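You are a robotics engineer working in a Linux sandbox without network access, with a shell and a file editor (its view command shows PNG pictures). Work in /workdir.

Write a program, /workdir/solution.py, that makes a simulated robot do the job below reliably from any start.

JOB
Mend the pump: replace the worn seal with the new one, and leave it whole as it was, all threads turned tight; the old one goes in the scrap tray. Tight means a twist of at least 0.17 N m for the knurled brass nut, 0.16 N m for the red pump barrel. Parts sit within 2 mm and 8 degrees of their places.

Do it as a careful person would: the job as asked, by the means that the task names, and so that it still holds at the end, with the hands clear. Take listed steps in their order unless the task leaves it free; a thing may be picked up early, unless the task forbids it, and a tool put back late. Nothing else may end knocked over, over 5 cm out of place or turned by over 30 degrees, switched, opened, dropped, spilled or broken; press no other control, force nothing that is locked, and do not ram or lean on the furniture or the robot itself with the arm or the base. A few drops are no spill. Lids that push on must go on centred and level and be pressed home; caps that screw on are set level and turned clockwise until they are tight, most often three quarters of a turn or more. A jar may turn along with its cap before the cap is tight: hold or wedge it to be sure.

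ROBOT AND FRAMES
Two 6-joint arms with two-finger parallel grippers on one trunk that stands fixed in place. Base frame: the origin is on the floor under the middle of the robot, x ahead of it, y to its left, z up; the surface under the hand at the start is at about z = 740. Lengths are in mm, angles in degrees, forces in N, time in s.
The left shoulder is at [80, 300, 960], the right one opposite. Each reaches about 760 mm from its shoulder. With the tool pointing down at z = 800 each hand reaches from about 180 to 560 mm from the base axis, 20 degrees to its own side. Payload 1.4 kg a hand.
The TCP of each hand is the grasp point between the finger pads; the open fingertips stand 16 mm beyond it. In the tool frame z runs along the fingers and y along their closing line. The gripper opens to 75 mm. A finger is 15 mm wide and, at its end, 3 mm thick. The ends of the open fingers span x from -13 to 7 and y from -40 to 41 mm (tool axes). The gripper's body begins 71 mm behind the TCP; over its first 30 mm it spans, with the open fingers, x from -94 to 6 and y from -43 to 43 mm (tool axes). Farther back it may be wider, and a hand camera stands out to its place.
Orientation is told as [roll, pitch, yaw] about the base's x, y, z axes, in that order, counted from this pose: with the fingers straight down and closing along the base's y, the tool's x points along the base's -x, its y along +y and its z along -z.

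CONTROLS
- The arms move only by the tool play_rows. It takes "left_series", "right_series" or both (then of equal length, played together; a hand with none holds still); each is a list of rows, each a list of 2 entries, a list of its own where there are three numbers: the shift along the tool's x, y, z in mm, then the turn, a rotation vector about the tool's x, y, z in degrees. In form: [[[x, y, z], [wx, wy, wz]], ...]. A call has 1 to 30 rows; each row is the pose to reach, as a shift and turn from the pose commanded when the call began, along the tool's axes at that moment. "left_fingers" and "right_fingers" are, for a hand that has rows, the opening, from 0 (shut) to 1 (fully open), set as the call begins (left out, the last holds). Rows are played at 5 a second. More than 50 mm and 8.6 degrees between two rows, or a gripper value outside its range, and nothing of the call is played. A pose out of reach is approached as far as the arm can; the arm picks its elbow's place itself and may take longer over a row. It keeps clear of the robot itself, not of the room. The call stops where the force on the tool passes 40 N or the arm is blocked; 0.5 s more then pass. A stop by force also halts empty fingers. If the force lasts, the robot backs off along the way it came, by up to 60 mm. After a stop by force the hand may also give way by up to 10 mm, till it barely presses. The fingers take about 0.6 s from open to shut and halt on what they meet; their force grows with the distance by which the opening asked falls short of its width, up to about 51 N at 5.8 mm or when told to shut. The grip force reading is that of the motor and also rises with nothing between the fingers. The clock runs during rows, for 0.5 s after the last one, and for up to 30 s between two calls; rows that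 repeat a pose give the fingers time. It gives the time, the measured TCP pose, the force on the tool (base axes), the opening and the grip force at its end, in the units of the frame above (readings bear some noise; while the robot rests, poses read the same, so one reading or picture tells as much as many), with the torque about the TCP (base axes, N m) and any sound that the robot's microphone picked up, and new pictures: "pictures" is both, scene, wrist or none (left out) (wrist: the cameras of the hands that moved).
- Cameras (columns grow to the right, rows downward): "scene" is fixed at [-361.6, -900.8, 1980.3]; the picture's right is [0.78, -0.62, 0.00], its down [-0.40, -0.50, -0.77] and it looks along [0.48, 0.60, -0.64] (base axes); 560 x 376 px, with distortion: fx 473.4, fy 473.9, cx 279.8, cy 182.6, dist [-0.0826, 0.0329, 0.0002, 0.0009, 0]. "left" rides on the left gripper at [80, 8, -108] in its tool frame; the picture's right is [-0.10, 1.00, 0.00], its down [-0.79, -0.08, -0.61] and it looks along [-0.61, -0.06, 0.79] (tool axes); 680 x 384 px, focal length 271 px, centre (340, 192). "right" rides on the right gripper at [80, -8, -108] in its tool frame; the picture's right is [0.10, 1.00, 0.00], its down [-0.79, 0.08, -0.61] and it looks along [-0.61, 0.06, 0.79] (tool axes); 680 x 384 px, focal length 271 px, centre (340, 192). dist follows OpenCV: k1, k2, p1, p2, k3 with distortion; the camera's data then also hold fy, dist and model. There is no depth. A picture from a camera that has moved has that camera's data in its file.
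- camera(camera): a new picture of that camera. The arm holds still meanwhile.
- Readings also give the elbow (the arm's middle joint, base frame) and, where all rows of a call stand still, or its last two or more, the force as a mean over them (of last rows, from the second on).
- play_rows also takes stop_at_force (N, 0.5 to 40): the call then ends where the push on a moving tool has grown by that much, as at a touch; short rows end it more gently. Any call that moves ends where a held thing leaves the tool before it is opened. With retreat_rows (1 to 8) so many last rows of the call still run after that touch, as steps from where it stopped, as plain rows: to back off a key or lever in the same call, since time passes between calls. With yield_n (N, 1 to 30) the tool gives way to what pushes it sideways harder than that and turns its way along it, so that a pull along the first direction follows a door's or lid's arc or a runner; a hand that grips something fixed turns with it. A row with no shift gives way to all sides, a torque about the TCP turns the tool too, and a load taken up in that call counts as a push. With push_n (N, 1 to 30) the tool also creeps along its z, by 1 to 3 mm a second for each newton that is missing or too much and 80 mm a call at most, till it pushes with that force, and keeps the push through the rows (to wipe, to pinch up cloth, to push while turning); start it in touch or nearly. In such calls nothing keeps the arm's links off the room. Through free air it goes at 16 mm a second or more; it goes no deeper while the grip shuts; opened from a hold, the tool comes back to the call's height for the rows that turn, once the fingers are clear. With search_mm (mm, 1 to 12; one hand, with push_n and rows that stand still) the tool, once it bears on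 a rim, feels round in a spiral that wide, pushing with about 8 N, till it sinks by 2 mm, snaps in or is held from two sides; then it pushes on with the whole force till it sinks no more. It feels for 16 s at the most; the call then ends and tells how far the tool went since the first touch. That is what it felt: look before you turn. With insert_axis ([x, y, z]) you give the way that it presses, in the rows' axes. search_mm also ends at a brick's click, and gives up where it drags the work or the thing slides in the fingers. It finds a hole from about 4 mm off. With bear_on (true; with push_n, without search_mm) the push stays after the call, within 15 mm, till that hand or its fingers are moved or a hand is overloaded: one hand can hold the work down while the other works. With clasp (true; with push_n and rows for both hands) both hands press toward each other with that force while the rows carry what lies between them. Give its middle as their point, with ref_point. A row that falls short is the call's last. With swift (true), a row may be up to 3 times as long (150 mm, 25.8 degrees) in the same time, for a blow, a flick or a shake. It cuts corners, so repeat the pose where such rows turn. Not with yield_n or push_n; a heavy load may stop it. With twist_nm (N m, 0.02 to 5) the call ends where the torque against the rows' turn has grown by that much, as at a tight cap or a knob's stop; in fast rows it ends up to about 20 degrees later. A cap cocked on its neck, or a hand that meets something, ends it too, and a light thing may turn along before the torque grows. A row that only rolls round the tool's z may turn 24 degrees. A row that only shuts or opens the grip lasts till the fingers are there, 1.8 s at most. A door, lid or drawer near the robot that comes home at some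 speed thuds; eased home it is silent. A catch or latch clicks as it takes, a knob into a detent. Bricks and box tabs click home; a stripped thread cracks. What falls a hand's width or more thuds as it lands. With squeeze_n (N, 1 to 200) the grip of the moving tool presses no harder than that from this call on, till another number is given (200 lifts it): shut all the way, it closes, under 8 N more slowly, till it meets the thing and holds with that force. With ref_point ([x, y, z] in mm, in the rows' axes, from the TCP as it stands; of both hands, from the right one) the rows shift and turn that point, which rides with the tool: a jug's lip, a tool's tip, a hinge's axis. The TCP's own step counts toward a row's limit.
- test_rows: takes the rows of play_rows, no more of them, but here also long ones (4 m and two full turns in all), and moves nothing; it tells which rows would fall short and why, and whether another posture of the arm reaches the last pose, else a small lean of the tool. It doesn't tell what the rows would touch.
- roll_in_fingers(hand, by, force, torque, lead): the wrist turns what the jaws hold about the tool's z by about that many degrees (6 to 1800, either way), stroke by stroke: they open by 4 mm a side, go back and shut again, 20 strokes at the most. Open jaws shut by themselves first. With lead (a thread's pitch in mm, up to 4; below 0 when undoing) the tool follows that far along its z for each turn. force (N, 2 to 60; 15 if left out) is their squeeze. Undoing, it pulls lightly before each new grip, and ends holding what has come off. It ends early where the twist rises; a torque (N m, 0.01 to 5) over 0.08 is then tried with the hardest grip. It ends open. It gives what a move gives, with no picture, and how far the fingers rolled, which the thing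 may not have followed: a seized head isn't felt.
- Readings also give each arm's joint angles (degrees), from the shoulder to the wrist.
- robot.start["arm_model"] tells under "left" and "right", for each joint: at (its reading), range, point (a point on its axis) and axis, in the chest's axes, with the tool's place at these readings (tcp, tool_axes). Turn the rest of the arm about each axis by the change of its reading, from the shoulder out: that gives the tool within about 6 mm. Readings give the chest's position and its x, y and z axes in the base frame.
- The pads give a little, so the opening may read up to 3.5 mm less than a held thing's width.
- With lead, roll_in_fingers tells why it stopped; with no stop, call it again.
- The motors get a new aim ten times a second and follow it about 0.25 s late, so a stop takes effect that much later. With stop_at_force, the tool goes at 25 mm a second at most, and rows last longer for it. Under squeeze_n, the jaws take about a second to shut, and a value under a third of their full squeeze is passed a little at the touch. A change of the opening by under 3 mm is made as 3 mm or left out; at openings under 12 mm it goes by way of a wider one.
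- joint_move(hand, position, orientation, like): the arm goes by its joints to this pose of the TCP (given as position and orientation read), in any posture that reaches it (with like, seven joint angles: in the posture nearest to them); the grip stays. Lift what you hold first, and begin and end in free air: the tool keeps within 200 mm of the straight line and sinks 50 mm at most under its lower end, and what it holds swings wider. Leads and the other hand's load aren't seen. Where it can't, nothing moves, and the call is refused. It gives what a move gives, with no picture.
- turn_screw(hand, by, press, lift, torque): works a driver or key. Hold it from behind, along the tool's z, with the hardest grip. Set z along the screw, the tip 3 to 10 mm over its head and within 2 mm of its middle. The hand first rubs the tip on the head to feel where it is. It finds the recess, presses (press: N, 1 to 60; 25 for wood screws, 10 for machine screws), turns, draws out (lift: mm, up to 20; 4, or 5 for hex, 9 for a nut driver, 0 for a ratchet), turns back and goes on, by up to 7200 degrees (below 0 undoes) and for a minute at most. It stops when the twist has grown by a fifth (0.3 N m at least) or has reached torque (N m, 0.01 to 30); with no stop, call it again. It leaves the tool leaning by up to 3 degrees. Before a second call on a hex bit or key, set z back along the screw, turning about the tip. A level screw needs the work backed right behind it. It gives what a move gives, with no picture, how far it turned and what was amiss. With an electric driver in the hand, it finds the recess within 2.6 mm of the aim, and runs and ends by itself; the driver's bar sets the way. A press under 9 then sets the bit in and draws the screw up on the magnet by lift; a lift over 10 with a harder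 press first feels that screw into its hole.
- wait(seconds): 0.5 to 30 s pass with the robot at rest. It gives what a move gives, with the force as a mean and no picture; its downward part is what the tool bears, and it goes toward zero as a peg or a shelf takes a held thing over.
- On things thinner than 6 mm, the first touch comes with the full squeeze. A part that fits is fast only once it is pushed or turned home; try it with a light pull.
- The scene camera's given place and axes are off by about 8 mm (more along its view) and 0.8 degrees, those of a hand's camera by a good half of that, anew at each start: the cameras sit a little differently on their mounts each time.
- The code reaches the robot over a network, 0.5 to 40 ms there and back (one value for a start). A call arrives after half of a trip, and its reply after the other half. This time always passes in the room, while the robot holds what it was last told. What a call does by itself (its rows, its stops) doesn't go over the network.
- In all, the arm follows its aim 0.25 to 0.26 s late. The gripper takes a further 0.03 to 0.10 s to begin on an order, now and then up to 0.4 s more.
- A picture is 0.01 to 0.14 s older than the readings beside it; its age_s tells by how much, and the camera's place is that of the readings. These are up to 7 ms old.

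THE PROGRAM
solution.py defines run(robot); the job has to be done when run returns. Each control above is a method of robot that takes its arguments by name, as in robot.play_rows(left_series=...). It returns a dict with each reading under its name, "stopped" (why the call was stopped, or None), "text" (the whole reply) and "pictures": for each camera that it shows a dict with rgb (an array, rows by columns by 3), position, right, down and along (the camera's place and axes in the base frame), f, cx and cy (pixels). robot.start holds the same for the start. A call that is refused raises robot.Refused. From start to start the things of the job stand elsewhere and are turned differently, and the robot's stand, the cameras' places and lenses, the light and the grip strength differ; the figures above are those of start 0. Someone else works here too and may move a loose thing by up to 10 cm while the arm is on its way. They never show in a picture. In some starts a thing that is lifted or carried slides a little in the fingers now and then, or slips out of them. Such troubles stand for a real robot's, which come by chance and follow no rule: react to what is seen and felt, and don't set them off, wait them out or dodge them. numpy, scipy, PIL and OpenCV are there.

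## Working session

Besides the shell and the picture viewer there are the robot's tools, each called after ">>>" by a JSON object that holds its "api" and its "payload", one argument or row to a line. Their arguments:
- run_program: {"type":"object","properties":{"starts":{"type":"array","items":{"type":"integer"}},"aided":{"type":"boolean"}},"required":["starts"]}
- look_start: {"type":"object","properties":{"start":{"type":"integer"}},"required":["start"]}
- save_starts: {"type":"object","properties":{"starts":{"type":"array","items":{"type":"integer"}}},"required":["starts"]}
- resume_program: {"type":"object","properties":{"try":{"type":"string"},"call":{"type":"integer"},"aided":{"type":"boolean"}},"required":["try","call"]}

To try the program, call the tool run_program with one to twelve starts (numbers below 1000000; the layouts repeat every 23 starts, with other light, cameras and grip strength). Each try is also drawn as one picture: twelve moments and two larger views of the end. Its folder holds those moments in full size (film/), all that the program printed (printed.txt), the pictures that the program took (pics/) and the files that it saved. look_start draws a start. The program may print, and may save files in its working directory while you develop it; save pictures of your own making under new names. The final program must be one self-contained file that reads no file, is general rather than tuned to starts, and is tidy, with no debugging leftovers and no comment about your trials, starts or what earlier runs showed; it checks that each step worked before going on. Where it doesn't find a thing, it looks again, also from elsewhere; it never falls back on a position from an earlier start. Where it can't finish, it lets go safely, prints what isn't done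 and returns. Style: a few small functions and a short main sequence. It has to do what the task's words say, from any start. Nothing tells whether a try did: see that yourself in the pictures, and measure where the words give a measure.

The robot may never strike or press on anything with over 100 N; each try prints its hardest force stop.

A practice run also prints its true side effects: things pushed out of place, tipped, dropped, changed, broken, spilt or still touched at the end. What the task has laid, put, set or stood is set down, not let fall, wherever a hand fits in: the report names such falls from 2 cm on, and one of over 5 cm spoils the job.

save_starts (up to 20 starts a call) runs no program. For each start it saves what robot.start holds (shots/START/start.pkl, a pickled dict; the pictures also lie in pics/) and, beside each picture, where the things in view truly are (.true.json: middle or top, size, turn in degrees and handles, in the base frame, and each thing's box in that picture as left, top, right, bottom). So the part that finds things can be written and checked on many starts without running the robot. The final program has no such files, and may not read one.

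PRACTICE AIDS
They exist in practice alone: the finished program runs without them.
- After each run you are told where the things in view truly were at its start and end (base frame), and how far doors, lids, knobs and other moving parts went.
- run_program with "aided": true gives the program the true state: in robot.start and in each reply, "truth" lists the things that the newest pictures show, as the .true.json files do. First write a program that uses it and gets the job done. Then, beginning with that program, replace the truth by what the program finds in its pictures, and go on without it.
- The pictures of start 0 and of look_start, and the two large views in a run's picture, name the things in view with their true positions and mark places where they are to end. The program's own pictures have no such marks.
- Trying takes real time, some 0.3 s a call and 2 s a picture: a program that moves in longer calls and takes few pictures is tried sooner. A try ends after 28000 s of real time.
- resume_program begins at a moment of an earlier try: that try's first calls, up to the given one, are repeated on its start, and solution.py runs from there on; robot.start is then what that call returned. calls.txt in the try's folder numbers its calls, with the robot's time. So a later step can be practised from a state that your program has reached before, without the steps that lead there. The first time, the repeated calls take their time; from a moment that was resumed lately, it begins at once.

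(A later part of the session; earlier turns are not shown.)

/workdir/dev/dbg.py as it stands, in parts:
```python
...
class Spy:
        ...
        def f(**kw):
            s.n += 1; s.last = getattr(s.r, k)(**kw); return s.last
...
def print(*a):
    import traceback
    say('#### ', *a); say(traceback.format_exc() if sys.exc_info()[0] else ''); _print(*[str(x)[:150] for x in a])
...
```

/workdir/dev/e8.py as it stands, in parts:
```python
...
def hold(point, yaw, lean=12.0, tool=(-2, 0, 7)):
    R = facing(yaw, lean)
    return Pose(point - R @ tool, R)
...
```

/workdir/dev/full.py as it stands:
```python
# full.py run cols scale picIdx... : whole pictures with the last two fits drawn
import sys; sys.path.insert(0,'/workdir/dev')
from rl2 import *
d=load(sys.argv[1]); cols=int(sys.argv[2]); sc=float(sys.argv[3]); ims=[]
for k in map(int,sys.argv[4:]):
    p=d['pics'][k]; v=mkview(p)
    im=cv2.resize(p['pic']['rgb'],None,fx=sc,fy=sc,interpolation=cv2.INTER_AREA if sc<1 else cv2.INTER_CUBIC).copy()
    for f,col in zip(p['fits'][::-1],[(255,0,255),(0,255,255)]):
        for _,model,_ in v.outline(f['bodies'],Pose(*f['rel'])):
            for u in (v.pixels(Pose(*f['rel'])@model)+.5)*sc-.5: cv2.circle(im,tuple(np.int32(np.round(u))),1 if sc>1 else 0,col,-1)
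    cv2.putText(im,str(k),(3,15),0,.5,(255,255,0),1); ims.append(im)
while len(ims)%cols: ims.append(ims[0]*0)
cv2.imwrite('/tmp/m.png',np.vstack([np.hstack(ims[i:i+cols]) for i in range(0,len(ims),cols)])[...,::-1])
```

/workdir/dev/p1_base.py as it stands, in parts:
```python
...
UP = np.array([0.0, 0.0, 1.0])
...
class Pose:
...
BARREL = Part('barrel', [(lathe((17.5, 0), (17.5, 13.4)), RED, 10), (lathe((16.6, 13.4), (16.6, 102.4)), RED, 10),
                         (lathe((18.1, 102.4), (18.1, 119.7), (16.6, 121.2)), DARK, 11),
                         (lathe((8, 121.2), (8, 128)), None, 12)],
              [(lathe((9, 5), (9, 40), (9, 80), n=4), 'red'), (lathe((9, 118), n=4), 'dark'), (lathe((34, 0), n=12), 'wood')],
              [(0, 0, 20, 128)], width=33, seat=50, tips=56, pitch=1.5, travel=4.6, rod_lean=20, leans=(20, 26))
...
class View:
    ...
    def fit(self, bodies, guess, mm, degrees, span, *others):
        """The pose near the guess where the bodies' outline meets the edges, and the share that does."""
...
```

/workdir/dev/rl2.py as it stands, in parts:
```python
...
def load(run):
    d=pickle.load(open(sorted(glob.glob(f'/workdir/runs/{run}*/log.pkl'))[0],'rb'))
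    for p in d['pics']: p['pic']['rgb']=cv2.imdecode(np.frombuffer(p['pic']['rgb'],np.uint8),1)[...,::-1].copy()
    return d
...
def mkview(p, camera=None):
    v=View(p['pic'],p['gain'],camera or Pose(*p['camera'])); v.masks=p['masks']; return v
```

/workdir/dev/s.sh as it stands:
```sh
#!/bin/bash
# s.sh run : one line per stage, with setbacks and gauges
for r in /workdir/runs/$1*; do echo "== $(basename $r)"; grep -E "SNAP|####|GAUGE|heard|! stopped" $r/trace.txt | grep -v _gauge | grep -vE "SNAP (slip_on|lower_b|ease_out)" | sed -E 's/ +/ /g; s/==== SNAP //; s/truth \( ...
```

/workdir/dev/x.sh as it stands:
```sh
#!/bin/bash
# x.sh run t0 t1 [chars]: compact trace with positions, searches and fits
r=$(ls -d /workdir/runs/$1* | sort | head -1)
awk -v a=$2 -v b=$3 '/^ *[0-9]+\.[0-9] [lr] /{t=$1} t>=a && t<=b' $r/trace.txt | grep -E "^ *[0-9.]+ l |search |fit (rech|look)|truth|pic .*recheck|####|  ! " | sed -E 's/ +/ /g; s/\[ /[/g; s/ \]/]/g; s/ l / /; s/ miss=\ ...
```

>>> {"api": "run_program", "payload": {
  "starts": [23,32,42,24,26,27,29,31,34,37,38,39],
  "aided": true
}}

```text
start 23: the program ran to its end; ended at 1186 s after 756 calls; force stops 0; side effects: none; picture: runs/054_start23/film.png
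truly, at the start (base frame, mm): new seal middle [575.0, 188.0, 745.0], turned -85.0 degrees; red pump barrel middle [477.0, 205.0, 854.0], turned -90.0 degrees; scrap top [501.0, 58.0, 744.0], turned -42.0 degrees; front orange clip middle [432.0, -333.0, 776.0], turned to 80.0 degrees (shut 0.0, open 80.0); blue cleaner tub middle [461.0, -325.0, 764.0], turned -90.0 degrees; back orange clip middle [512.0, -333.0, 776.0], turned to 80.0 degrees (shut 0.0, open 80.0); brush wheel middle [437.0, -190.0, 756.0], turned -75.0 degrees; yellow sponge middle [437.0, -450.0, 767.0], turned -76.0 degrees; brush wheel middle [517.0, -200.0, 756.0], turned -84.0 degrees; paddle wheel middle [512.0, -135.0, 756.0], turned -100.0 degrees; black handle middle [470.0, -80.0, 751.0], turned -86.0 degrees; clear cleaner lid middle [517.0, -515.0, 758.0], turned -87.0 degrees; scrap tray middle [501.0, 58.0, 751.0], turned -42.0 degrees; leaflet middle [726.0, -325.0, 873.0], turned -90.0 degrees; leaflet middle [747.0, 125.0, 873.0], turned -91.0 degrees
truly, at the end (base frame, mm): red pump barrel middle [477.0, 205.0, 854.0], turned -50.0 degrees; worn seal middle [502.0, 52.0, 749.0], turned -114.0 degrees; scrap top [501.0, 58.0, 744.0], turned -42.0 degrees; front orange clip middle [432.0, -333.0, 776.0], turned to 80.0 degrees (shut 0.0, open 80.0); yellow sponge middle [437.0, -450.0, 767.0], turned -76.0 degrees; blue cleaner tub middle [461.0, -325.0, 764.0], turned -90.0 degrees; back orange clip middle [512.0, -333.0, 776.0], turned to 80.0 degrees (shut 0.0, open 80.0); brush wheel middle [437.0, -190.0, 756.0], turned -75.0 degrees; brush wheel middle [517.0, -200.0, 756.0], turned -84.0 degrees; clear cleaner lid middle [517.0, -515.0, 758.0], turned -87.0 degrees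; sixteen tooth sprocket middle [351.0, -644.0, 777.0], turned -119.0 degrees; paddle wheel middle [512.0, -135.0, 756.0], turned -100.0 degrees; black handle middle [470.0, -80.0, 751.0], turned -86.0 degrees; thirteen tooth sprocket middle [445.0, -652.0, 777.0], turned -112.0 degrees; scrap tray middle [501.0, 58.0, 751.0], turned -42.0 degrees; leaflet middle [726.0, -325.0, 873.0], turned -90.0 degrees
truly, parts that move: front orange clip turns from 0 (shut) to 80 (open) degrees: 80 at the start, 80 to 80 on the way, 80 at the end; back orange clip turns from 0 (shut) to 80 (open) degrees: 80 at the start, 80 to 80 on the way, 80 at the end
The pump is mended.
real 2236 cpu 54 pics 273 last screw_down barrel

start 32: the program ran to its end; ended at 1214 s after 768 calls; force stops 0; side effects: none; picture: runs/054_start32/film.png
truly, at the start (base frame, mm): new seal middle [450.0, -93.0, 745.0], turned -74.0 degrees; red pump barrel middle [477.0, 105.0, 854.0], turned -90.0 degrees; scrap top [366.0, 78.0, 744.0], turned -177.0 degrees; brush wheel middle [437.0, -290.0, 756.0], turned -75.0 degrees; front orange clip middle [432.0, -433.0, 776.0], turned to 80.0 degrees (shut 0.0, open 80.0); brush wheel middle [517.0, -300.0, 756.0], turned -84.0 degrees; paddle wheel middle [512.0, -235.0, 756.0], turned -100.0 degrees; black handle middle [470.0, -180.0, 751.0], turned -86.0 degrees; blue cleaner tub middle [461.0, -425.0, 764.0], turned -90.0 degrees; back orange clip middle [512.0, -433.0, 776.0], turned to 80.0 degrees (shut 0.0, open 80.0); scrap tray middle [366.0, 78.0, 751.0], turned -177.0 degrees; yellow sponge middle [437.0, -550.0, 767.0], turned -76.0 degrees; leaflet middle [726.0, -425.0, 873.0], turned -90.0 degrees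; clear cleaner lid middle [517.0, -615.0, 758.0], turned -87.0 degrees; leaflet middle [664.0, 54.0, 873.0], turned -83.0 degrees
truly, at the end (base frame, mm): red pump barrel middle [477.0, 105.0, 854.0], turned -19.0 degrees; worn seal middle [365.0, 74.0, 749.0], turned -136.0 degrees; scrap top [366.0, 78.0, 744.0], turned -177.0 degrees; front orange clip middle [432.0, -433.0, 776.0], turned to 80.0 degrees (shut 0.0, open 80.0); brush wheel middle [437.0, -290.0, 756.0], turned -75.0 degrees; blue cleaner tub middle [461.0, -425.0, 764.0], turned -90.0 degrees; back orange clip middle [512.0, -433.0, 776.0], turned to 80.0 degrees (shut 0.0, open 80.0); brush wheel middle [517.0, -300.0, 756.0], turned -84.0 degrees; yellow sponge middle [437.0, -550.0, 767.0], turned -76.0 degrees; paddle wheel middle [512.0, -235.0, 756.0], turned -100.0 degrees; black handle middle [470.0, -180.0, 751.0], turned -86.0 degrees; scrap tray middle [366.0, 78.0, 751.0], turned -177.0 degrees; clear cleaner lid middle [517.0, -615.0, 758.0], turned -87.0 degrees; leaflet middle [726.0, -425.0, 873.0], turned -90.0 degrees
truly, parts that move: front orange clip turns from 0 (shut) to 80 (open) degrees: 80 at the start, 80 to 80 on the way, 80 at the end; back orange clip turns from 0 (shut) to 80 (open) degrees: 80 at the start, 80 to 80 on the way, 80 at the end
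The pump is mended.
real 2303 cpu 52 pics 264 last screw_down barrel

start 42: the program ran to its end; ended at 1183 s after 706 calls; force stops 0; side effects: none; picture: runs/054_start42/film.png
truly, at the start (base frame, mm): new seal middle [507.0, -90.0, 745.0], turned -175.0 degrees; red pump barrel middle [477.0, 105.0, 854.0], turned -90.0 degrees; scrap top [329.0, -32.0, 744.0], turned -36.0 degrees; brush wheel middle [437.0, -290.0, 756.0], turned -75.0 degrees; front orange clip middle [432.0, -433.0, 776.0], turned to 80.0 degrees (shut 0.0, open 80.0); brush wheel middle [517.0, -300.0, 756.0], turned -84.0 degrees; paddle wheel middle [512.0, -235.0, 756.0], turned -100.0 degrees; blue cleaner tub middle [461.0, -425.0, 764.0], turned -90.0 degrees; black handle middle [470.0, -180.0, 751.0], turned -86.0 degrees; back orange clip middle [512.0, -433.0, 776.0], turned to 80.0 degrees (shut 0.0, open 80.0); yellow sponge middle [437.0, -550.0, 767.0], turned -76.0 degrees; scrap tray middle [329.0, -32.0, 751.0], turned -36.0 degrees; leaflet middle [720.0, 204.0, 873.0], turned -77.0 degrees; leaflet middle [726.0, -425.0, 873.0], turned -90.0 degrees; clear cleaner lid middle [517.0, -615.0, 758.0], turned -87.0 degrees
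truly, at the end (base frame, mm): red pump barrel middle [477.0, 105.0, 854.0], turned -17.0 degrees; worn seal middle [328.0, -35.0, 749.0], turned -137.0 degrees; scrap top [329.0, -32.0, 744.0], turned -36.0 degrees; front orange clip middle [432.0, -433.0, 776.0], turned to 80.0 degrees (shut 0.0, open 80.0); brush wheel middle [437.0, -290.0, 756.0], turned -75.0 degrees; blue cleaner tub middle [461.0, -425.0, 764.0], turned -90.0 degrees; back orange clip middle [512.0, -433.0, 776.0], turned to 80.0 degrees (shut 0.0, open 80.0); brush wheel middle [517.0, -300.0, 756.0], turned -84.0 degrees; paddle wheel middle [512.0, -235.0, 756.0], turned -100.0 degrees; yellow sponge middle [437.0, -550.0, 767.0], turned -76.0 degrees; black handle middle [470.0, -180.0, 751.0], turned -86.0 degrees; scrap tray middle [329.0, -32.0, 751.0], turned -36.0 degrees; clear cleaner lid middle [517.0, -615.0, 758.0], turned -87.0 degrees; leaflet middle [726.0, -425.0, 873.0], turned -90.0 degrees; sixteen tooth sprocket middle [351.0, -744.0, 777.0], turned -119.0 degrees; twenty-one tooth sprocket middle [239.0, -746.0, 777.0], turned -107.0 degrees
truly, parts that move: front orange clip turns from 0 (shut) to 80 (open) degrees: 80 at the start, 80 to 80 on the way, 80 at the end; back orange clip turns from 0 (shut) to 80 (open) degrees: 80 at the start, 80 to 80 on the way, 80 at the end
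The pump is mended.
real 2219 cpu 42 pics 211 last screw_down barrel

start 24: the program ran to its end; ended at 1194 s after 710 calls; force stops 0; side effects: none; picture: runs/054_start24/film.png
truly, at the start (base frame, mm): new seal middle [538.0, 7.0, 745.0], turned -40.0 degrees; red pump barrel middle [477.0, 105.0, 854.0], turned -90.0 degrees; scrap top [358.0, -49.0, 744.0], turned 162.0 degrees; brush wheel middle [437.0, -290.0, 756.0], turned -75.0 degrees; brush wheel middle [517.0, -300.0, 756.0], turned -84.0 degrees; front orange clip middle [432.0, -433.0, 776.0], turned to 80.0 degrees (shut 0.0, open 80.0); paddle wheel middle [512.0, -235.0, 756.0], turned -100.0 degrees; black handle middle [470.0, -180.0, 751.0], turned -86.0 degrees; blue cleaner tub middle [461.0, -425.0, 764.0], turned -90.0 degrees; back orange clip middle [512.0, -433.0, 776.0], turned to 80.0 degrees (shut 0.0, open 80.0); yellow sponge middle [437.0, -550.0, 767.0], turned -76.0 degrees; scrap tray middle [358.0, -49.0, 751.0], turned 162.0 degrees; leaflet middle [726.0, -425.0, 873.0], turned -90.0 degrees; clear cleaner lid middle [517.0, -615.0, 758.0], turned -87.0 degrees; leaflet middle [739.0, 32.0, 873.0], turned -96.0 degrees
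truly, at the end (base frame, mm): red pump barrel middle [477.0, 105.0, 854.0], turned -20.0 degrees; worn seal middle [358.0, -53.0, 749.0], turned -135.0 degrees; scrap top [358.0, -49.0, 744.0], turned 162.0 degrees; front orange clip middle [432.0, -433.0, 776.0], turned to 80.0 degrees (shut 0.0, open 80.0); brush wheel middle [437.0, -290.0, 756.0], turned -75.0 degrees; blue cleaner tub middle [461.0, -425.0, 764.0], turned -90.0 degrees; back orange clip middle [512.0, -433.0, 776.0], turned to 80.0 degrees (shut 0.0, open 80.0); brush wheel middle [517.0, -300.0, 756.0], turned -84.0 degrees; yellow sponge middle [437.0, -550.0, 767.0], turned -76.0 degrees; paddle wheel middle [512.0, -235.0, 756.0], turned -100.0 degrees; black handle middle [470.0, -180.0, 751.0], turned -86.0 degrees; scrap tray middle [358.0, -49.0, 751.0], turned 162.0 degrees; clear cleaner lid middle [517.0, -615.0, 758.0], turned -87.0 degrees; leaflet middle [726.0, -425.0, 873.0], turned -90.0 degrees
truly, parts that move: front orange clip turns from 0 (shut) to 80 (open) degrees: 80 at the start, 80 to 80 on the way, 80 at the end; back orange clip turns from 0 (shut) to 80 (open) degrees: 80 at the start, 80 to 80 on the way, 80 at the end
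The pump is mended.
real 2139 cpu 41 pics 217 last screw_down barrel

start 26: the program ran to its end; ended at 1172 s after 688 calls; force stops 0; side effects: none; picture: runs/054_start26/film.png
truly, at the start (base frame, mm): new seal middle [514.0, 265.0, 745.0], turned 40.0 degrees; red pump barrel middle [477.0, 155.0, 854.0], turned -90.0 degrees; scrap top [366.0, 76.0, 744.0], turned -139.0 degrees; front orange clip middle [432.0, -383.0, 776.0], turned to 80.0 degrees (shut 0.0, open 80.0); brush wheel middle [437.0, -240.0, 756.0], turned -75.0 degrees; blue cleaner tub middle [461.0, -375.0, 764.0], turned -90.0 degrees; brush wheel middle [517.0, -250.0, 756.0], turned -84.0 degrees; black handle middle [470.0, -130.0, 751.0], turned -86.0 degrees; yellow sponge middle [437.0, -500.0, 767.0], turned -76.0 degrees; scrap tray middle [366.0, 76.0, 751.0], turned -139.0 degrees; clear cleaner lid middle [517.0, -565.0, 758.0], turned -87.0 degrees; leaflet middle [726.0, -375.0, 873.0], turned -90.0 degrees; leaflet middle [691.0, 103.0, 873.0], turned -82.0 degrees
truly, at the end (base frame, mm): red pump barrel middle [477.0, 155.0, 854.0], turned -22.0 degrees; worn seal middle [367.0, 72.0, 749.0], turned -120.0 degrees; scrap top [366.0, 76.0, 744.0], turned -139.0 degrees; front orange clip middle [432.0, -383.0, 776.0], turned to 80.0 degrees (shut 0.0, open 80.0); blue cleaner tub middle [461.0, -375.0, 764.0], turned -90.0 degrees; brush wheel middle [437.0, -240.0, 756.0], turned -75.0 degrees; yellow sponge middle [437.0, -500.0, 767.0], turned -76.0 degrees; back orange clip middle [512.0, -383.0, 776.0], turned to 80.0 degrees (shut 0.0, open 80.0); brush wheel middle [517.0, -250.0, 756.0], turned -84.0 degrees; scrap tray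 middle [366.0, 76.0, 751.0], turned -139.0 degrees; paddle wheel middle [512.0, -185.0, 756.0], turned -100.0 degrees; black handle middle [470.0, -130.0, 751.0], turned -86.0 degrees; clear cleaner lid middle [517.0, -565.0, 758.0], turned -87.0 degrees; sixteen tooth sprocket middle [351.0, -694.0, 777.0], turned -119.0 degrees; thirteen tooth sprocket middle [445.0, -702.0, 777.0], turned -112.0 degrees; leaflet middle [726.0, -375.0, 873.0], turned -90.0 degrees
truly, parts that move: front orange clip turns from 0 (shut) to 80 (open) degrees: 80 at the start, 80 to 80 on the way, 80 at the end; back orange clip turns from 0 (shut) to 80 (open) degrees: 80 at the start, 80 to 80 on the way, 80 at the end
The pump is mended.
real 2110 cpu 42 pics 212 last screw_down barrel

start 27: the program ran to its end; ended at 1557 s after 1024 calls; force stops 1, the hardest at 40 N; side effects: none; picture: runs/054_start27/film.png
truly, at the start (base frame, mm): new seal middle [444.0, 208.0, 745.0], turned -18.0 degrees; red pump barrel middle [477.0, 105.0, 854.0], turned -90.0 degrees; scrap top [449.0, -30.0, 744.0], turned -87.0 degrees; brush wheel middle [437.0, -290.0, 756.0], turned -75.0 degrees; brush wheel middle [517.0, -300.0, 756.0], turned -84.0 degrees; front orange clip middle [432.0, -433.0, 776.0], turned to 80.0 degrees (shut 0.0, open 80.0); paddle wheel middle [512.0, -235.0, 756.0], turned -100.0 degrees; black handle middle [470.0, -180.0, 751.0], turned -86.0 degrees; blue cleaner tub middle [461.0, -425.0, 764.0], turned -90.0 degrees; back orange clip middle [512.0, -433.0, 776.0], turned to 80.0 degrees (shut 0.0, open 80.0); yellow sponge middle [437.0, -550.0, 767.0], turned -76.0 degrees; scrap tray middle [449.0, -30.0, 751.0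], turned -87.0 degrees; leaflet middle [726.0, -425.0, 873.0], turned -90.0 degrees; leaflet middle [694.0, 97.0, 873.0], turned -91.0 degrees; clear cleaner lid middle [517.0, -615.0, 758.0], turned -87.0 degrees
truly, at the end (base frame, mm): red pump barrel middle [477.0, 105.0, 854.0], turned 71.0 degrees; worn seal middle [446.0, -34.0, 749.0], turned -124.0 degrees; scrap top [449.0, -30.0, 744.0], turned -87.0 degrees; front orange clip middle [432.0, -433.0, 776.0], turned to 80.0 degrees (shut 0.0, open 80.0); brush wheel middle [437.0, -290.0, 756.0], turned -75.0 degrees; blue cleaner tub middle [461.0, -425.0, 764.0], turned -90.0 degrees; back orange clip middle [512.0, -433.0, 776.0], turned to 80.0 degrees (shut 0.0, open 80.0); brush wheel middle [517.0, -300.0, 756.0], turned -84.0 degrees; paddle wheel middle [512.0, -235.0, 756.0], turned -100.0 degrees; yellow sponge middle [437.0, -550.0, 767.0], turned -76.0 degrees; black handle middle [470.0, -180.0, 751.0], turned -86.0 degrees; clear cleaner lid middle [517.0, -615.0, 758.0], turned -87.0 degrees; scrap tray middle [449.0, -30.0, 751.0], turned -87.0 degrees; leaflet middle [726.0, -425.0, 873.0], turned -90.0 degrees
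truly, parts that move: front orange clip turns from 0 (shut) to 80 (open) degrees: 80 at the start, 80 to 80 on the way, 80 at the end; back orange clip turns from 0 (shut) to 80 (open) degrees: 80 at the start, 80 to 80 on the way, 80 at the end
Setback: the barrel does not come off
Setback: the new seal is not in the fingers
The pump is mended.
real 2854 cpu 81 pics 388 last screw_down barrel

start 29: the program ran to its end; ended at 1443 s after 885 calls; force stops 0; side effects: none; picture: runs/054_start29/film.png
truly, at the start (base frame, mm): new seal middle [407.0, 86.0, 745.0], turned 1.0 degrees; red pump barrel middle [477.0, 105.0, 854.0], turned -90.0 degrees; scrap top [400.0, -31.0, 744.0], turned 122.0 degrees; brush wheel middle [437.0, -290.0, 756.0], turned -75.0 degrees; brush wheel middle [517.0, -300.0, 756.0], turned -84.0 degrees; front orange clip middle [432.0, -433.0, 776.0], turned to 80.0 degrees (shut 0.0, open 80.0); paddle wheel middle [512.0, -235.0, 756.0], turned -100.0 degrees; black handle middle [470.0, -180.0, 751.0], turned -86.0 degrees; blue cleaner tub middle [461.0, -425.0, 764.0], turned -90.0 degrees; back orange clip middle [512.0, -433.0, 776.0], turned to 80.0 degrees (shut 0.0, open 80.0); yellow sponge middle [437.0, -550.0, 767.0], turned -76.0 degrees; scrap tray middle [400.0, -31.0, 751.0], turned 122.0 degrees; leaflet middle [726.0, -425.0, 873.0], turned -90.0 degrees; clear cleaner lid middle [517.0, -615.0, 758.0], turned -87.0 degrees; leaflet middle [737.0, 115.0, 873.0], turned -90.0 degrees
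truly, at the end (base frame, mm): red pump barrel middle [477.0, 105.0, 854.0], turned -21.0 degrees; worn seal middle [402.0, -39.0, 749.0], turned 20.0 degrees; scrap top [400.0, -31.0, 744.0], turned 122.0 degrees; front orange clip middle [432.0, -433.0, 776.0], turned to 80.0 degrees (shut 0.0, open 80.0); brush wheel middle [437.0, -290.0, 756.0], turned -75.0 degrees; blue cleaner tub middle [461.0, -425.0, 764.0], turned -90.0 degrees; back orange clip middle [512.0, -433.0, 776.0], turned to 80.0 degrees (shut 0.0, open 80.0); brush wheel middle [517.0, -300.0, 756.0], turned -84.0 degrees; paddle wheel middle [512.0, -235.0, 756.0], turned -100.0 degrees; yellow sponge middle [437.0, -550.0, 767.0], turned -76.0 degrees; black handle middle [470.0, -180.0, 751.0], turned -86.0 degrees; clear cleaner lid middle [517.0, -615.0, 758.0], turned -87.0 degrees; scrap tray middle [400.0, -31.0, 751.0], turned 122.0 degrees; leaflet middle [726.0, -425.0, 873.0], turned -90.0 degrees
truly, parts that move: front orange clip turns from 0 (shut) to 80 (open) degrees: 80 at the start, 80 to 80 on the way, 80 at the end; back orange clip turns from 0 (shut) to 80 (open) degrees: 80 at the start, 80 to 80 on the way, 80 at the end
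The pump is mended.
real 2665 cpu 57 pics 291 last screw_down barrel

start 31: the program ran to its end; ended at 578 s after 309 calls; force stops 0; side effects: none; picture: runs/054_start31/film.png
truly, at the start (base frame, mm): new seal middle [468.0, 2.0, 745.0], turned 102.0 degrees; red pump barrel middle [477.0, 155.0, 854.0], turned -90.0 degrees; scrap top [552.0, -31.0, 744.0], turned 8.0 degrees; front orange clip middle [432.0, -383.0, 776.0], turned to 80.0 degrees (shut 0.0, open 80.0); brush wheel middle [437.0, -240.0, 756.0], turned -75.0 degrees; blue cleaner tub middle [461.0, -375.0, 764.0], turned -90.0 degrees; brush wheel middle [517.0, -250.0, 756.0], turned -84.0 degrees; paddle wheel middle [512.0, -185.0, 756.0], turned -100.0 degrees; black handle middle [470.0, -130.0, 751.0], turned -86.0 degrees; yellow sponge middle [437.0, -500.0, 767.0], turned -76.0 degrees; clear cleaner lid middle [517.0, -565.0, 758.0], turned -87.0 degrees; leaflet middle [726.0, -375.0, 873.0], turned -90.0 degrees; scrap tray middle [552.0, -31.0, 751.0], turned 8.0 degrees; leaflet middle [789.0, 98.0, 873.0], turned -87.0 degrees
truly, at the end (base frame, mm): new seal middle [468.0, 2.0, 745.0], turned 102.0 degrees; white spreader middle [320.0, 222.0, 748.0], turned -102.0 degrees; knurled brass nut middle [315.0, 88.0, 744.0], turned -90.0 degrees; red pump barrel middle [393.0, 372.0, 804.0], turned -7.0 degrees; worn seal middle [337.0, 16.0, 745.0], turned -121.0 degrees; scrap top [552.0, -31.0, 744.0], turned 8.0 degrees; front orange clip middle [432.0, -383.0, 776.0], turned to 80.0 degrees (shut 0.0, open 80.0); blue cleaner tub middle [461.0, -375.0, 764.0], turned -90.0 degrees; yellow sponge middle [437.0, -500.0, 767.0], turned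 -76.0 degrees; brush wheel middle [437.0, -240.0, 756.0], turned -75.0 degrees; back orange clip middle [512.0, -383.0, 776.0], turned to 80.0 degrees (shut 0.0, open 80.0); brush wheel middle [517.0, -250.0, 756.0], turned -84.0 degrees; paddle wheel middle [512.0, -185.0, 756.0], turned -100.0 degrees; black handle middle [470.0, -130.0, 751.0], turned -86.0 degrees; clear cleaner lid middle [517.0, -565.0, 758.0], turned -87.0 degrees; sixteen tooth sprocket middle [351.0, -694.0, 777.0], turned -119.0 degrees
truly, parts that move: front orange clip turns from 0 (shut) to 80 (open) degrees: 80 at the start, 80 to 80 on the way, 80 at the end; back orange clip turns from 0 (shut) to 80 (open) degrees: 80 at the start, 80 to 80 on the way, 80 at the end
Stopped: the scrap tray is not found. Not done: take off the worn seal, put on the new seal, put on the spreader, put on the nut, put on the barrel
real 994 cpu 24 pics 75 last recover worn seal

start 34: the program ran to its end; ended at 1177 s after 724 calls; force stops 0; side effects: none; picture: runs/054_start34/film.png
truly, at the start (base frame, mm): new seal middle [545.0, -15.0, 745.0], turned -47.0 degrees; red pump barrel middle [477.0, 105.0, 854.0], turned -90.0 degrees; scrap top [370.0, -38.0, 744.0], turned -134.0 degrees; brush wheel middle [437.0, -290.0, 756.0], turned -75.0 degrees; brush wheel middle [517.0, -300.0, 756.0], turned -84.0 degrees; front orange clip middle [432.0, -433.0, 776.0], turned to 80.0 degrees (shut 0.0, open 80.0); paddle wheel middle [512.0, -235.0, 756.0], turned -100.0 degrees; black handle middle [470.0, -180.0, 751.0], turned -86.0 degrees; blue cleaner tub middle [461.0, -425.0, 764.0], turned -90.0 degrees; back orange clip middle [512.0, -433.0, 776.0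], turned to 80.0 degrees (shut 0.0, open 80.0); yellow sponge middle [437.0, -550.0, 767.0], turned -76.0 degrees; scrap tray middle [370.0, -38.0, 751.0], turned -134.0 degrees; leaflet middle [726.0, -425.0, 873.0], turned -90.0 degrees; clear cleaner lid middle [517.0, -615.0, 758.0], turned -87.0 degrees; leaflet middle [764.0, 46.0, 873.0], turned -80.0 degrees
truly, at the end (base frame, mm): red pump barrel middle [477.0, 105.0, 854.0], turned -20.0 degrees; worn seal middle [371.0, -39.0, 749.0], turned -133.0 degrees; scrap top [370.0, -38.0, 744.0], turned -134.0 degrees; front orange clip middle [432.0, -433.0, 776.0], turned to 80.0 degrees (shut 0.0, open 80.0); brush wheel middle [437.0, -290.0, 756.0], turned -75.0 degrees; blue cleaner tub middle [461.0, -425.0, 764.0], turned -90.0 degrees; back orange clip middle [512.0, -433.0, 776.0], turned to 80.0 degrees (shut 0.0, open 80.0); brush wheel middle [517.0, -300.0, 756.0], turned -84.0 degrees; yellow sponge middle [437.0, -550.0, 767.0], turned -76.0 degrees; paddle wheel middle [512.0, -235.0, 756.0], turned -100.0 degrees; black handle middle [470.0, -180.0, 751.0], turned -86.0 degrees; scrap tray middle [370.0, -38.0, 751.0], turned -134.0 degrees; clear cleaner lid middle [517.0, -615.0, 758.0], turned -87.0 degrees; leaflet middle [726.0, -425.0, 873.0], turned -90.0 degrees
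truly, parts that move: front orange clip turns from 0 (shut) to 80 (open) degrees: 80 at the start, 80 to 80 on the way, 80 at the end; back orange clip turns from 0 (shut) to 80 (open) degrees: 80 at the start, 80 to 80 on the way, 80 at the end
The pump is mended.
real 2171 cpu 45 pics 234 last screw_down barrel

start 37: the program ran to its end; ended at 1231 s after 733 calls; force stops 0; side effects: none; picture: runs/054_start37/film.png
truly, at the start (base frame, mm): new seal middle [350.0, 142.0, 745.0], turned -89.0 degrees; red pump barrel middle [477.0, 105.0, 854.0], turned -90.0 degrees; scrap top [472.0, -49.0, 744.0], turned 148.0 degrees; brush wheel middle [437.0, -290.0, 756.0], turned -75.0 degrees; front orange clip middle [432.0, -433.0, 776.0], turned to 80.0 degrees (shut 0.0, open 80.0); brush wheel middle [517.0, -300.0, 756.0], turned -84.0 degrees; paddle wheel middle [512.0, -235.0, 756.0], turned -100.0 degrees; blue cleaner tub middle [461.0, -425.0, 764.0], turned -90.0 degrees; black handle middle [470.0, -180.0, 751.0], turned -86.0 degrees; back orange clip middle [512.0, -433.0, 776.0], turned to 80.0 degrees (shut 0.0, open 80.0); yellow sponge middle [437.0, -550.0, 767.0], turned -76.0 degrees; scrap tray middle [472.0, -49.0, 751.0], turned 148.0 degrees; leaflet middle [681.0, 93.0, 873.0], turned -96.0 degrees; leaflet middle [726.0, -425.0, 873.0], turned -90.0 degrees; clear cleaner lid middle [517.0, -615.0, 758.0], turned -87.0 degrees
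truly, at the end (base frame, mm): red pump barrel middle [477.0, 105.0, 854.0], turned -17.0 degrees; worn seal middle [474.0, -58.0, 749.0], turned -126.0 degrees; scrap top [472.0, -49.0, 744.0], turned 148.0 degrees; front orange clip middle [432.0, -433.0, 776.0], turned to 80.0 degrees (shut 0.0, open 80.0); brush wheel middle [437.0, -290.0, 756.0], turned -75.0 degrees; blue cleaner tub middle [461.0, -425.0, 764.0], turned -90.0 degrees; back orange clip middle [512.0, -433.0, 776.0], turned to 80.0 degrees (shut 0.0, open 80.0); brush wheel middle [517.0, -300.0, 756.0], turned -84.0 degrees; paddle wheel middle [512.0, -235.0, 756.0], turned -100.0 degrees; black handle middle [470.0, -180.0, 751.0], turned -86.0 degrees; yellow sponge middle [437.0, -550.0, 767.0], turned -76.0 degrees; scrap tray middle [472.0, -49.0, 751.0], turned 148.0 degrees; clear cleaner lid middle [517.0, -615.0, 758.0], turned -87.0 degrees; leaflet middle [726.0, -425.0, 873.0], turned -90.0 degrees
truly, parts that move: front orange clip turns from 0 (shut) to 80 (open) degrees: 80 at the start, 80 to 80 on the way, 80 at the end; back orange clip turns from 0 (shut) to 80 (open) degrees: 80 at the start, 80 to 80 on the way, 80 at the end
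Setback: the new seal is not in the fingers
The pump is mended.
real 2161 cpu 45 pics 222 last screw_down barrel

start 38: the program ran to its end; ended at 1154 s after 695 calls; force stops 0; side effects: none; picture: runs/054_start38/film.png
truly, at the start (base frame, mm): new seal middle [349.0, -19.0, 745.0], turned 148.0 degrees; red pump barrel middle [477.0, 105.0, 854.0], turned -90.0 degrees; scrap top [525.0, -35.0, 744.0], turned -60.0 degrees; brush wheel middle [437.0, -290.0, 756.0], turned -75.0 degrees; brush wheel middle [517.0, -300.0, 756.0], turned -84.0 degrees; front orange clip middle [432.0, -433.0, 776.0], turned to 80.0 degrees (shut 0.0, open 80.0); paddle wheel middle [512.0, -235.0, 756.0], turned -100.0 degrees; black handle middle [470.0, -180.0, 751.0], turned -86.0 degrees; blue cleaner tub middle [461.0, -425.0, 764.0], turned -90.0 degrees; back orange clip middle [512.0, -433.0, 776.0], turned to 80.0 degrees (shut 0.0, open 80.0); yellow sponge middle [437.0, -550.0, 767.0], turned -76.0 degrees; scrap tray middle [525.0, -35.0, 751.0], turned -60.0 degrees; leaflet middle [726.0, -425.0, 873.0], turned -90.0 degrees; clear cleaner lid middle [517.0, -615.0, 758.0], turned -87.0 degrees; leaflet middle [748.0, 44.0, 873.0], turned -104.0 degrees
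truly, at the end (base frame, mm): red pump barrel middle [477.0, 105.0, 854.0], turned -21.0 degrees; worn seal middle [522.0, -37.0, 749.0], turned -104.0 degrees; scrap top [525.0, -35.0, 744.0], turned -60.0 degrees; front orange clip middle [432.0, -433.0, 776.0], turned to 80.0 degrees (shut 0.0, open 80.0); brush wheel middle [437.0, -290.0, 756.0], turned -75.0 degrees; blue cleaner tub middle [461.0, -425.0, 764.0], turned -90.0 degrees; back orange clip middle [512.0, -433.0, 776.0], turned to 80.0 degrees (shut 0.0, open 80.0); brush wheel middle [517.0, -300.0, 756.0], turned -84.0 degrees; yellow sponge middle [437.0, -550.0, 767.0], turned -76.0 degrees; paddle wheel middle [512.0, -235.0, 756.0], turned -100.0 degrees; black handle middle [470.0, -180.0, 751.0], turned -86.0 degrees; clear cleaner lid middle [517.0, -615.0, 758.0], turned -87.0 degrees; leaflet middle [726.0, -425.0, 873.0], turned -90.0 degrees; scrap tray middle [525.0, -35.0, 751.0], turned -60.0 degrees
truly, parts that move: front orange clip turns from 0 (shut) to 80 (open) degrees: 80 at the start, 80 to 80 on the way, 80 at the end; back orange clip turns from 0 (shut) to 80 (open) degrees: 80 at the start, 80 to 80 on the way, 80 at the end
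The pump is mended.
real 2137 cpu 45 pics 220 last screw_down barrel

start 39: the program ran to its end; ended at 1180 s after 693 calls; force stops 0; side effects: none; picture: runs/054_start39/film.png
truly, at the start (base frame, mm): new seal middle [581.0, 14.0, 745.0], turned 131.0 degrees; red pump barrel middle [477.0, 105.0, 854.0], turned -90.0 degrees; scrap top [459.0, -76.0, 744.0], turned 111.0 degrees; brush wheel middle [437.0, -290.0, 756.0], turned -75.0 degrees; front orange clip middle [432.0, -433.0, 776.0], turned to 80.0 degrees (shut 0.0, open 80.0); brush wheel middle [517.0, -300.0, 756.0], turned -84.0 degrees; paddle wheel middle [512.0, -235.0, 756.0], turned -100.0 degrees; blue cleaner tub middle [461.0, -425.0, 764.0], turned -90.0 degrees; black handle middle [470.0, -180.0, 751.0], turned -86.0 degrees; back orange clip middle [512.0, -433.0, 776.0], turned to 80.0 degrees (shut 0.0, open 80.0); scrap tray middle [459.0, -76.0, 751.0], turned 111.0 degrees; yellow sponge middle [437.0, -550.0, 767.0], turned -76.0 degrees; leaflet middle [726.0, -425.0, 873.0], turned -90.0 degrees; clear cleaner lid middle [517.0, -615.0, 758.0], turned -87.0 degrees; leaflet middle [772.0, 75.0, 873.0], turned -106.0 degrees
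truly, at the end (base frame, mm): red pump barrel middle [477.0, 105.0, 854.0], turned -17.0 degrees; worn seal middle [466.0, -89.0, 749.0], turned -127.0 degrees; scrap top [460.0, -77.0, 744.0], turned 110.0 degrees; front orange clip middle [432.0, -433.0, 776.0], turned to 80.0 degrees (shut 0.0, open 80.0); brush wheel middle [437.0, -290.0, 756.0], turned -75.0 degrees; blue cleaner tub middle [461.0, -425.0, 764.0], turned -90.0 degrees; back orange clip middle [512.0, -433.0, 776.0], turned to 80.0 degrees (shut 0.0, open 80.0); brush wheel middle [517.0, -300.0, 756.0], turned -84.0 degrees; yellow sponge middle [437.0, -550.0, 767.0], turned -76.0 degrees; paddle wheel middle [512.0, -235.0, 756.0], turned -100.0 degrees; black handle middle [470.0, -180.0, 751.0], turned -86.0 degrees; scrap tray middle [460.0, -77.0, 751.0], turned 110.0 degrees; clear cleaner lid middle [517.0, -615.0, 758.0], turned -87.0 degrees; leaflet middle [726.0, -425.0, 873.0], turned -90.0 degrees
truly, parts that move: front orange clip turns from 0 (shut) to 80 (open) degrees: 80 at the start, 80 to 80 on the way, 80 at the end; back orange clip turns from 0 (shut) to 80 (open) degrees: 80 at the start, 80 to 80 on the way, 80 at the end
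The pump is mended.
real 2132 cpu 43 pics 216 last screw_down barrel
```

```bash
cd /workdir/dev; mkdir -p old/v054; cp p?_*.py old/v054; ./s.sh 054 1000
```

```text
== 054_start23
off barrel 20|off nut 153|off spreader 378|G 115.15 T860.0 t0|off worn seal 417|on new seal 450|land new seal 474|G 115.5 T860.0 t0|on spreader 527|land spreader 546|G 118.1 T866.0 t0|on nut 583|land nut 608|screw 644| !  tq|G 134.36 T878.0 t0|on barrel 875|land barrel 899|land barrel 944|land barrel 997|screw 1051| !  tq|G 50.23 T854.0 t0|#### The pump is mended.|
== 054_start24
off barrel 22|off nut 159|off spreader 417|G 114.93 T860.0 t0|off worn seal 455|on new seal 482|land new seal 543|G 115.46 T860.0 t0|on spreader 587|land spreader 606|G 118.12 T866.0 t0|on nut 645|land nut 667|screw 706| !  tq|G 134.29 T878.0 t0|on barrel 953|land barrel 978|screw 1039| !  tq|G 50.23 T854.0 t0|#### The pump is mended.|
== 054_start26
off barrel 24|off nut 167|off spreader 415|G 115.13 T860.0 t0|off worn seal 458|on new seal 491|land new seal 516|G 115.4 T860.0 t0|on spreader 566|land spreader 587|G 118.15 T866.0 t0|on nut 617|land nut 638|screw 679| !  tq|G 134.78 T878.0 t0|on barrel 929|land barrel 954|screw 1024| !  tq|G 50.24 T854.0 t0|#### The pump is mended.|
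== 054_start27
off barrel 23| !  force on the tool passed its limit at 40 N (the readings|SB barrel does not come off|recover barrel 145|G 54.62 T858.0 t0|off barrel 162|off nut 210|off spreader 477|G 115.17 T860.0 t0|off worn seal 523|on new seal 555|land new seal 585| !  held thing left the tool|SB new seal is not in the fingers|recover new seal 628|G 141.75 T885.0 t1|on new seal 644|G 115.44 T860.0 t0|on spreader 681|land spreader 701|G 118.15 T866.0 t0|on nut 733|land nut 755|land nut 801|land nut 843|screw 876| !  tq|G 134.42 T878.0 t0|on barrel 1109|land barrel 1133|land barrel 1201|land barrel 1290|land barrel 1354|screw 1414| !  tq|G 50.22 T854.0 t0|#### The pump is mended.|
== 054_start29
off barrel 22|off nut 188| !  tq|off spreader 461|G 135.13 T872.0 t2|G 134.91 T880.0 t1|G 132.98 T878.0 t1|G 115.09 T860.0 t0|off worn seal 526|on new seal 552|land new seal 619|land new seal 710|G 115.49 T861.0 t3|on spreader 756|land spreader 781|G 118.1 T866.0 t0|on nut 822|land nut 847|screw 886| !  tq|G 134.55 T878.0 t0|on barrel 1133|land barrel 1158|land barrel 1229|screw 1292| !  tq|G 50.29 T854.0 t0|#### The pump is mended.|
== 054_start31
off barrel 21|off nut 168|off spreader 414|G 115.21 T860.0 t0|off worn seal 460|#### Stopped: the scrap tray is not found. Not done: take of|recover worn seal 549|
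== 054_start32
off barrel 22|off nut 173|off spreader 400|G 130.2 T866.0 t1|G 115.4 T860.0 t1|off worn seal 447|on new seal 475|land new seal 519|G 115.43 T860.0 t0|on spreader 560|land spreader 578|G 118.17 T866.0 t0|on nut 631|land nut 651|screw 679| !  tq|G 134.35 T878.0 t0|on barrel 896|land barrel 937|land barrel 994|screw 1063| !  tq|G 50.26 T854.0 t0|#### The pump is mended.|
== 054_start34
off barrel 22|off nut 161|off spreader 397|G 115.1 T860.0 t1|off worn seal 435|on new seal 468|land new seal 492|land new seal 576|G 116.23 T860.0 t0|on spreader 618|land spreader 637|G 118.5 T866.0 t0|on nut 666|land nut 688|screw 720| !  tq|G 134.51 T878.0 t0|on barrel 942|land barrel 971|screw 1037| !  tq|G 50.21 T854.0 t0|#### The pump is mended.|
== 054_start37
off barrel 22|off nut 176|off spreader 436|G 115.82 T860.0 t0|off worn seal 482|on new seal 508|land new seal 531| !  held thing left the tool|SB new seal is not in the fingers|recover new seal 557|G 139.0 T885.0 t8|on new seal 573|G 115.35 T860.0 t0|on spreader 605|land spreader 676|G 118.54 T866.0 t0|on nut 718|land nut 739|screw 776| !  tq|G 134.38 T878.0 t0|on barrel 1012|land barrel 1036|screw 1085| !  tq|G 50.24 T854.0 t0|#### The pump is mended.|
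== 054_start38
off barrel 22|off nut 155|off spreader 409|G 115.35 T860.0 t0|off worn seal 448|on new seal 478|land new seal 501|G 115.43 T860.0 t0|on spreader 553|land spreader 572|G 118.11 T866.0 t0|on nut 616|land nut 637|screw 666| !  tq|G 134.34 T878.0 t0|on barrel 916|land barrel 940|screw 1013| !  tq|G 50.74 T854.0 t0|#### The pump is mended.|
== 054_start39
off barrel 22|off nut 175|off spreader 418|G 114.95 T860.0 t0|off worn seal 459|on new seal 489|land new seal 564|G 115.48 T860.0 t0|on spreader 607|land spreader 630|G 118.19 T866.0 t0|on nut 662|land nut 683|screw 720| !  tq|G 134.39 T878.0 t0|on barrel 949|land barrel 976|screw 1038| !  tq|G 50.21 T854.0 t0|#### The pump is mended.|
== 054_start42
off barrel 22|off nut 156|off spreader 413|G 115.25 T860.0 t0|off worn seal 458|on new seal 488|land new seal 518|G 115.77 T860.0 t0|on spreader 568|land spreader 592|G 118.22 T866.0 t0|on nut 631|land nut 653|screw 682| !  tq| !  tq|G 134.17 T878.0 t0|on barrel 951|land barrel 975|screw 1048| !  tq|G 50.27 T854.0 t0|#### The pump is mended.|
```

```bash
cd /workdir/dev; ./x.sh 054_start31 470 505 2600; echo; ./x.sh 054_start27 136 146 1500
```

```text
 472.8 shiver p=[475.5 158. 872.4] F-0.7 w=52.5| 476.0 shiver p=[474.1 157.3 871.6] F-0.7 w=52.5| 476.9 grip p=[474.1 157.4 871.6] F0.4 w=27.3 g=53.2| 478.9 go p=[476.5 157.8 919.6] F-4.0 w=27.3 g=53.3 part=[480.2 157.6 163.]| fit look 0.7 d [1.1 -0.2 0.2]| pic 56 withdraw hold [0.7 0. 16.9] [0. -15. 0.] part [480.1 157.6 162.9] truth ([479, 154, 908.0], -90, 0)| 480.6 go p=[476.4 157.7 919.6] F-1.6 w=27.3 g=53.1 part=[480.1 157.5 163.]| 484.4 go p=[557.2 -36.9 849.8] F2.3 w=27.0 g=52.2 part=[564.9 -42.2 95.6]| fit look 0.8 d [0.4 0.0 0.3]| pic 57 recheck hold [0.7 0. 16.9] [0. -15. 0.] part [564.9 -42.1 95.6] truth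 ([560, -43, 841.0], -115, 20)| search scrap tray 0.6 [567.3 -37.3] -40 truth ([552, -31, 751.0], 8, 0)| fit 0.1 d [1.8 4.4 3.2]| 486.0 go p=[550.7 -33.4 928.2] F-2.7 w=27.0 g=52.6 part=[558.4 -38.6 174.]| 491.0 go p=[298.8 290.9 971.6] F1.6 w=27.0 g=52.8 part=[300.5 290.6 214.7]| fit look 0.8 d [0.3 -0.3 -0.0]| pic 58 outlooks hold [0.7 0. 16.9] [0. -15. 0.] part [300.4 290.6 214.6] truth ([300, 290, 959.0], -89, 7)| 491.9 go p=[298.8 290.8 971.6] F1.5 w=27.0 g=52.9 part=[300.4 290.6 214.7]| 494.4 go p=[325.1 130.9 990.8] F-1.6 w=27.0 g=53.6 part=[328.4 129.4 234.2]| fit look 1.0 d [-0.0 -0.3 0.2]| pic 59 outlooks hold [0.7 0. 16.9] [0. -15. 0.] part [328.3 129.3 234.2] truth ([326, 126, 979.0], -103, 1)| search scrap tray 1.0 [566.4 -44.] 0 truth ([552, -31, 751.0], 8, 0)| search new seal 1.0 [470. 0.] -90 truth ([468, 2, 745.0], 102, 0)| search new seal 1.0 [470.6 2.6] -90 truth ([468, 2, 745.0], 102, 0)| 496.5 go p=[325.1 130.9 990.8] F-1.2 w=27.0 g=52.6 part=[328.4 129.4 234.2]| 500.9 go p=[560.1 -42.8 847.4] F2.7 w=26.8 g=53.1 part=[567.8 -48.1 93.2]| fit look 0.9 d [-0.0 -0.2 -0.]| pic 60 recheck hold [0.7 0. 16.9] [0. -15. 0.] part [567.7 -48.0 93.1] truth ([562, -48, 838.0], -112, 20)| search scrap tray 0.5 [568. -40.] -40 truth ([552, -31, 751.0], 8, 0)| fit 0.0 d [-2.8 -6.1 -1.7]| 502.6 go p=[549.3 -35.2 914.5] F-0.5 w=26.8 g=53.5 part=[556.7 -40.3 160.1]|


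 137.6 go p=[473. 100.2 866.4] F0.9 w=33.5 g=54.0 part=[475.5 103. 54.9]| 138.7 go p=[472.4 100. 877.6] F-3.3 w=33.5 g=53.7 part=[474.5 103.1 66.1]| 139.7 go p=[473.1 98.6 888.9] F-2.0 w=33.8 g=53.6 part=[475.1 101.6 77.4]| 141.8 go p=[472.1 104.9 888.6] F-0.6 w=33.8 g=54.3 part=[475.8 105.2 77.]| 144.6 go p=[469.3 104.1 894.2] F-31.0 w=33.8 g=54.1 part=[464.2 106.1 82.8]| fit look 0.5 d [1.6 -0.4 -6.8]| fit look 0.6 d [4.2 -0.3 3.7]| fit look 0.5 d [6.6 0.4 6.4]| pic 20 withdraw hold [19.9 -0.3 79.7] [0.0 -20.3 -0.0] part [467.0 105.7 72.0] truth ([477, 105, 858.0], -21, 0)| 145.9 go p=[470.6 102.7 889.8] F0.8 w=33.8 g=54.1 part=[466.8 104.5 67.7]| ! stopped in row 2 (left hand): the force on the tool passed its limit at 40 N (the readings are from after the stop); the commanded pose i|#### Setback: the barrel does not come off|
```

```bash
cd /workdir/dev; python full.py 054_start31 2 1 57 59
```

```text
(no output)
```

View /tmp/m.png

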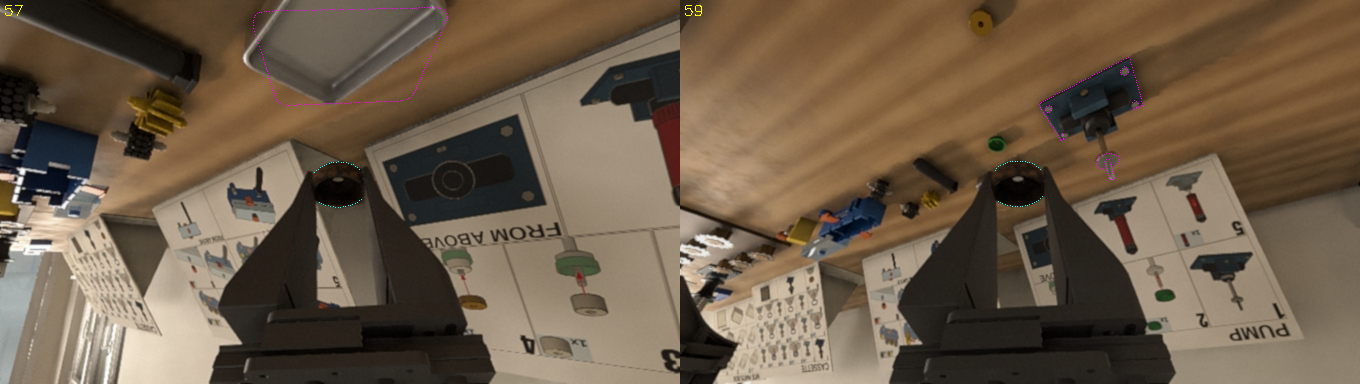

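```bash
cd /workdir/dev; cat > /tmp/t.py <<'EOF'
import sys; sys.path.insert(0,'/workdir/dev')
from rl2 import *
d=load('054_start27'); ims=[]
for k in (20,[i for i,p in enumerate(d['pics']) if p['held']=='barrel' and i>20][0]):
    p=d['pics'][k]; hold=Pose(*p['hold']); v=mkview(p,hold@Pose(*p['mount']))
    print(k,[ (s,round(-f.p[2],1),round(sh,2)) for s in range(0,40,4) for f,sh in [v.fit(BARREL.bodies,Pose(UP*-s),(2,1,2),(2,3,.01),14)]])
    print(k,[ (s,round(-f.p[2],1),round(sh,2)) for s in range(0,40,4) for f,sh in [v.fit(BARREL.bodies,Pose(UP*-s),(2,1,4),(2,3,.01),5)]])
    ims.append(p['pic']['rgb'])
cv2.imwrite('/tmp/m.png',np.hstack(ims)[...,::-1])
EOF
python /tmp/t.py | sed 's/np.float64//g'
```

```text
20 [(0, (6.5), (0.47)), (4, (9.1), (0.57)), (8, (10.4), (0.68)), (12, (10.5), (0.66)), (16, (10.7), (0.63)), (20, (11.3), (0.61)), (24, (29.5), (0.57)), (28, (21.6), (0.58)), (32, (25.0), (0.69)), (36, (25.2), (0.69))]
20 [(0, (9.5), (0.59)), (4, (9.2), (0.6)), (8, (10.3), (0.66)), (12, (10.6), (0.67)), (16, (13.9), (0.52)), (20, (20.0), (0.42)), (24, (29.7), (0.58)), (28, (24.9), (0.69)), (32, (30.0), (0.59)), (36, (33.4), (0.4))]
29 [(0, (1.3), (0.81)), (4, (1.4), (0.82)), (8, (1.4), (0.81)), (12, (1.5), (0.81)), (16, (3.5), (0.58)), (20, (12.9), (0.44)), (24, (22.6), (0.39)), (28, (24.5), (0.42)), (32, (24.6), (0.42)), (36, (35.6), (0.35))]
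29 [(0, (1.3), (0.81)), (4, (1.3), (0.81)), (8, (1.4), (0.82)), (12, (16.0), (0.38)), (16, (16.1), (0.4)), (20, (16.5), (0.4)), (24, (27.9), (0.41)), (28, (34.3), (0.36)), (32, (34.2), (0.36)), (36, (34.7), (0.35))]
```

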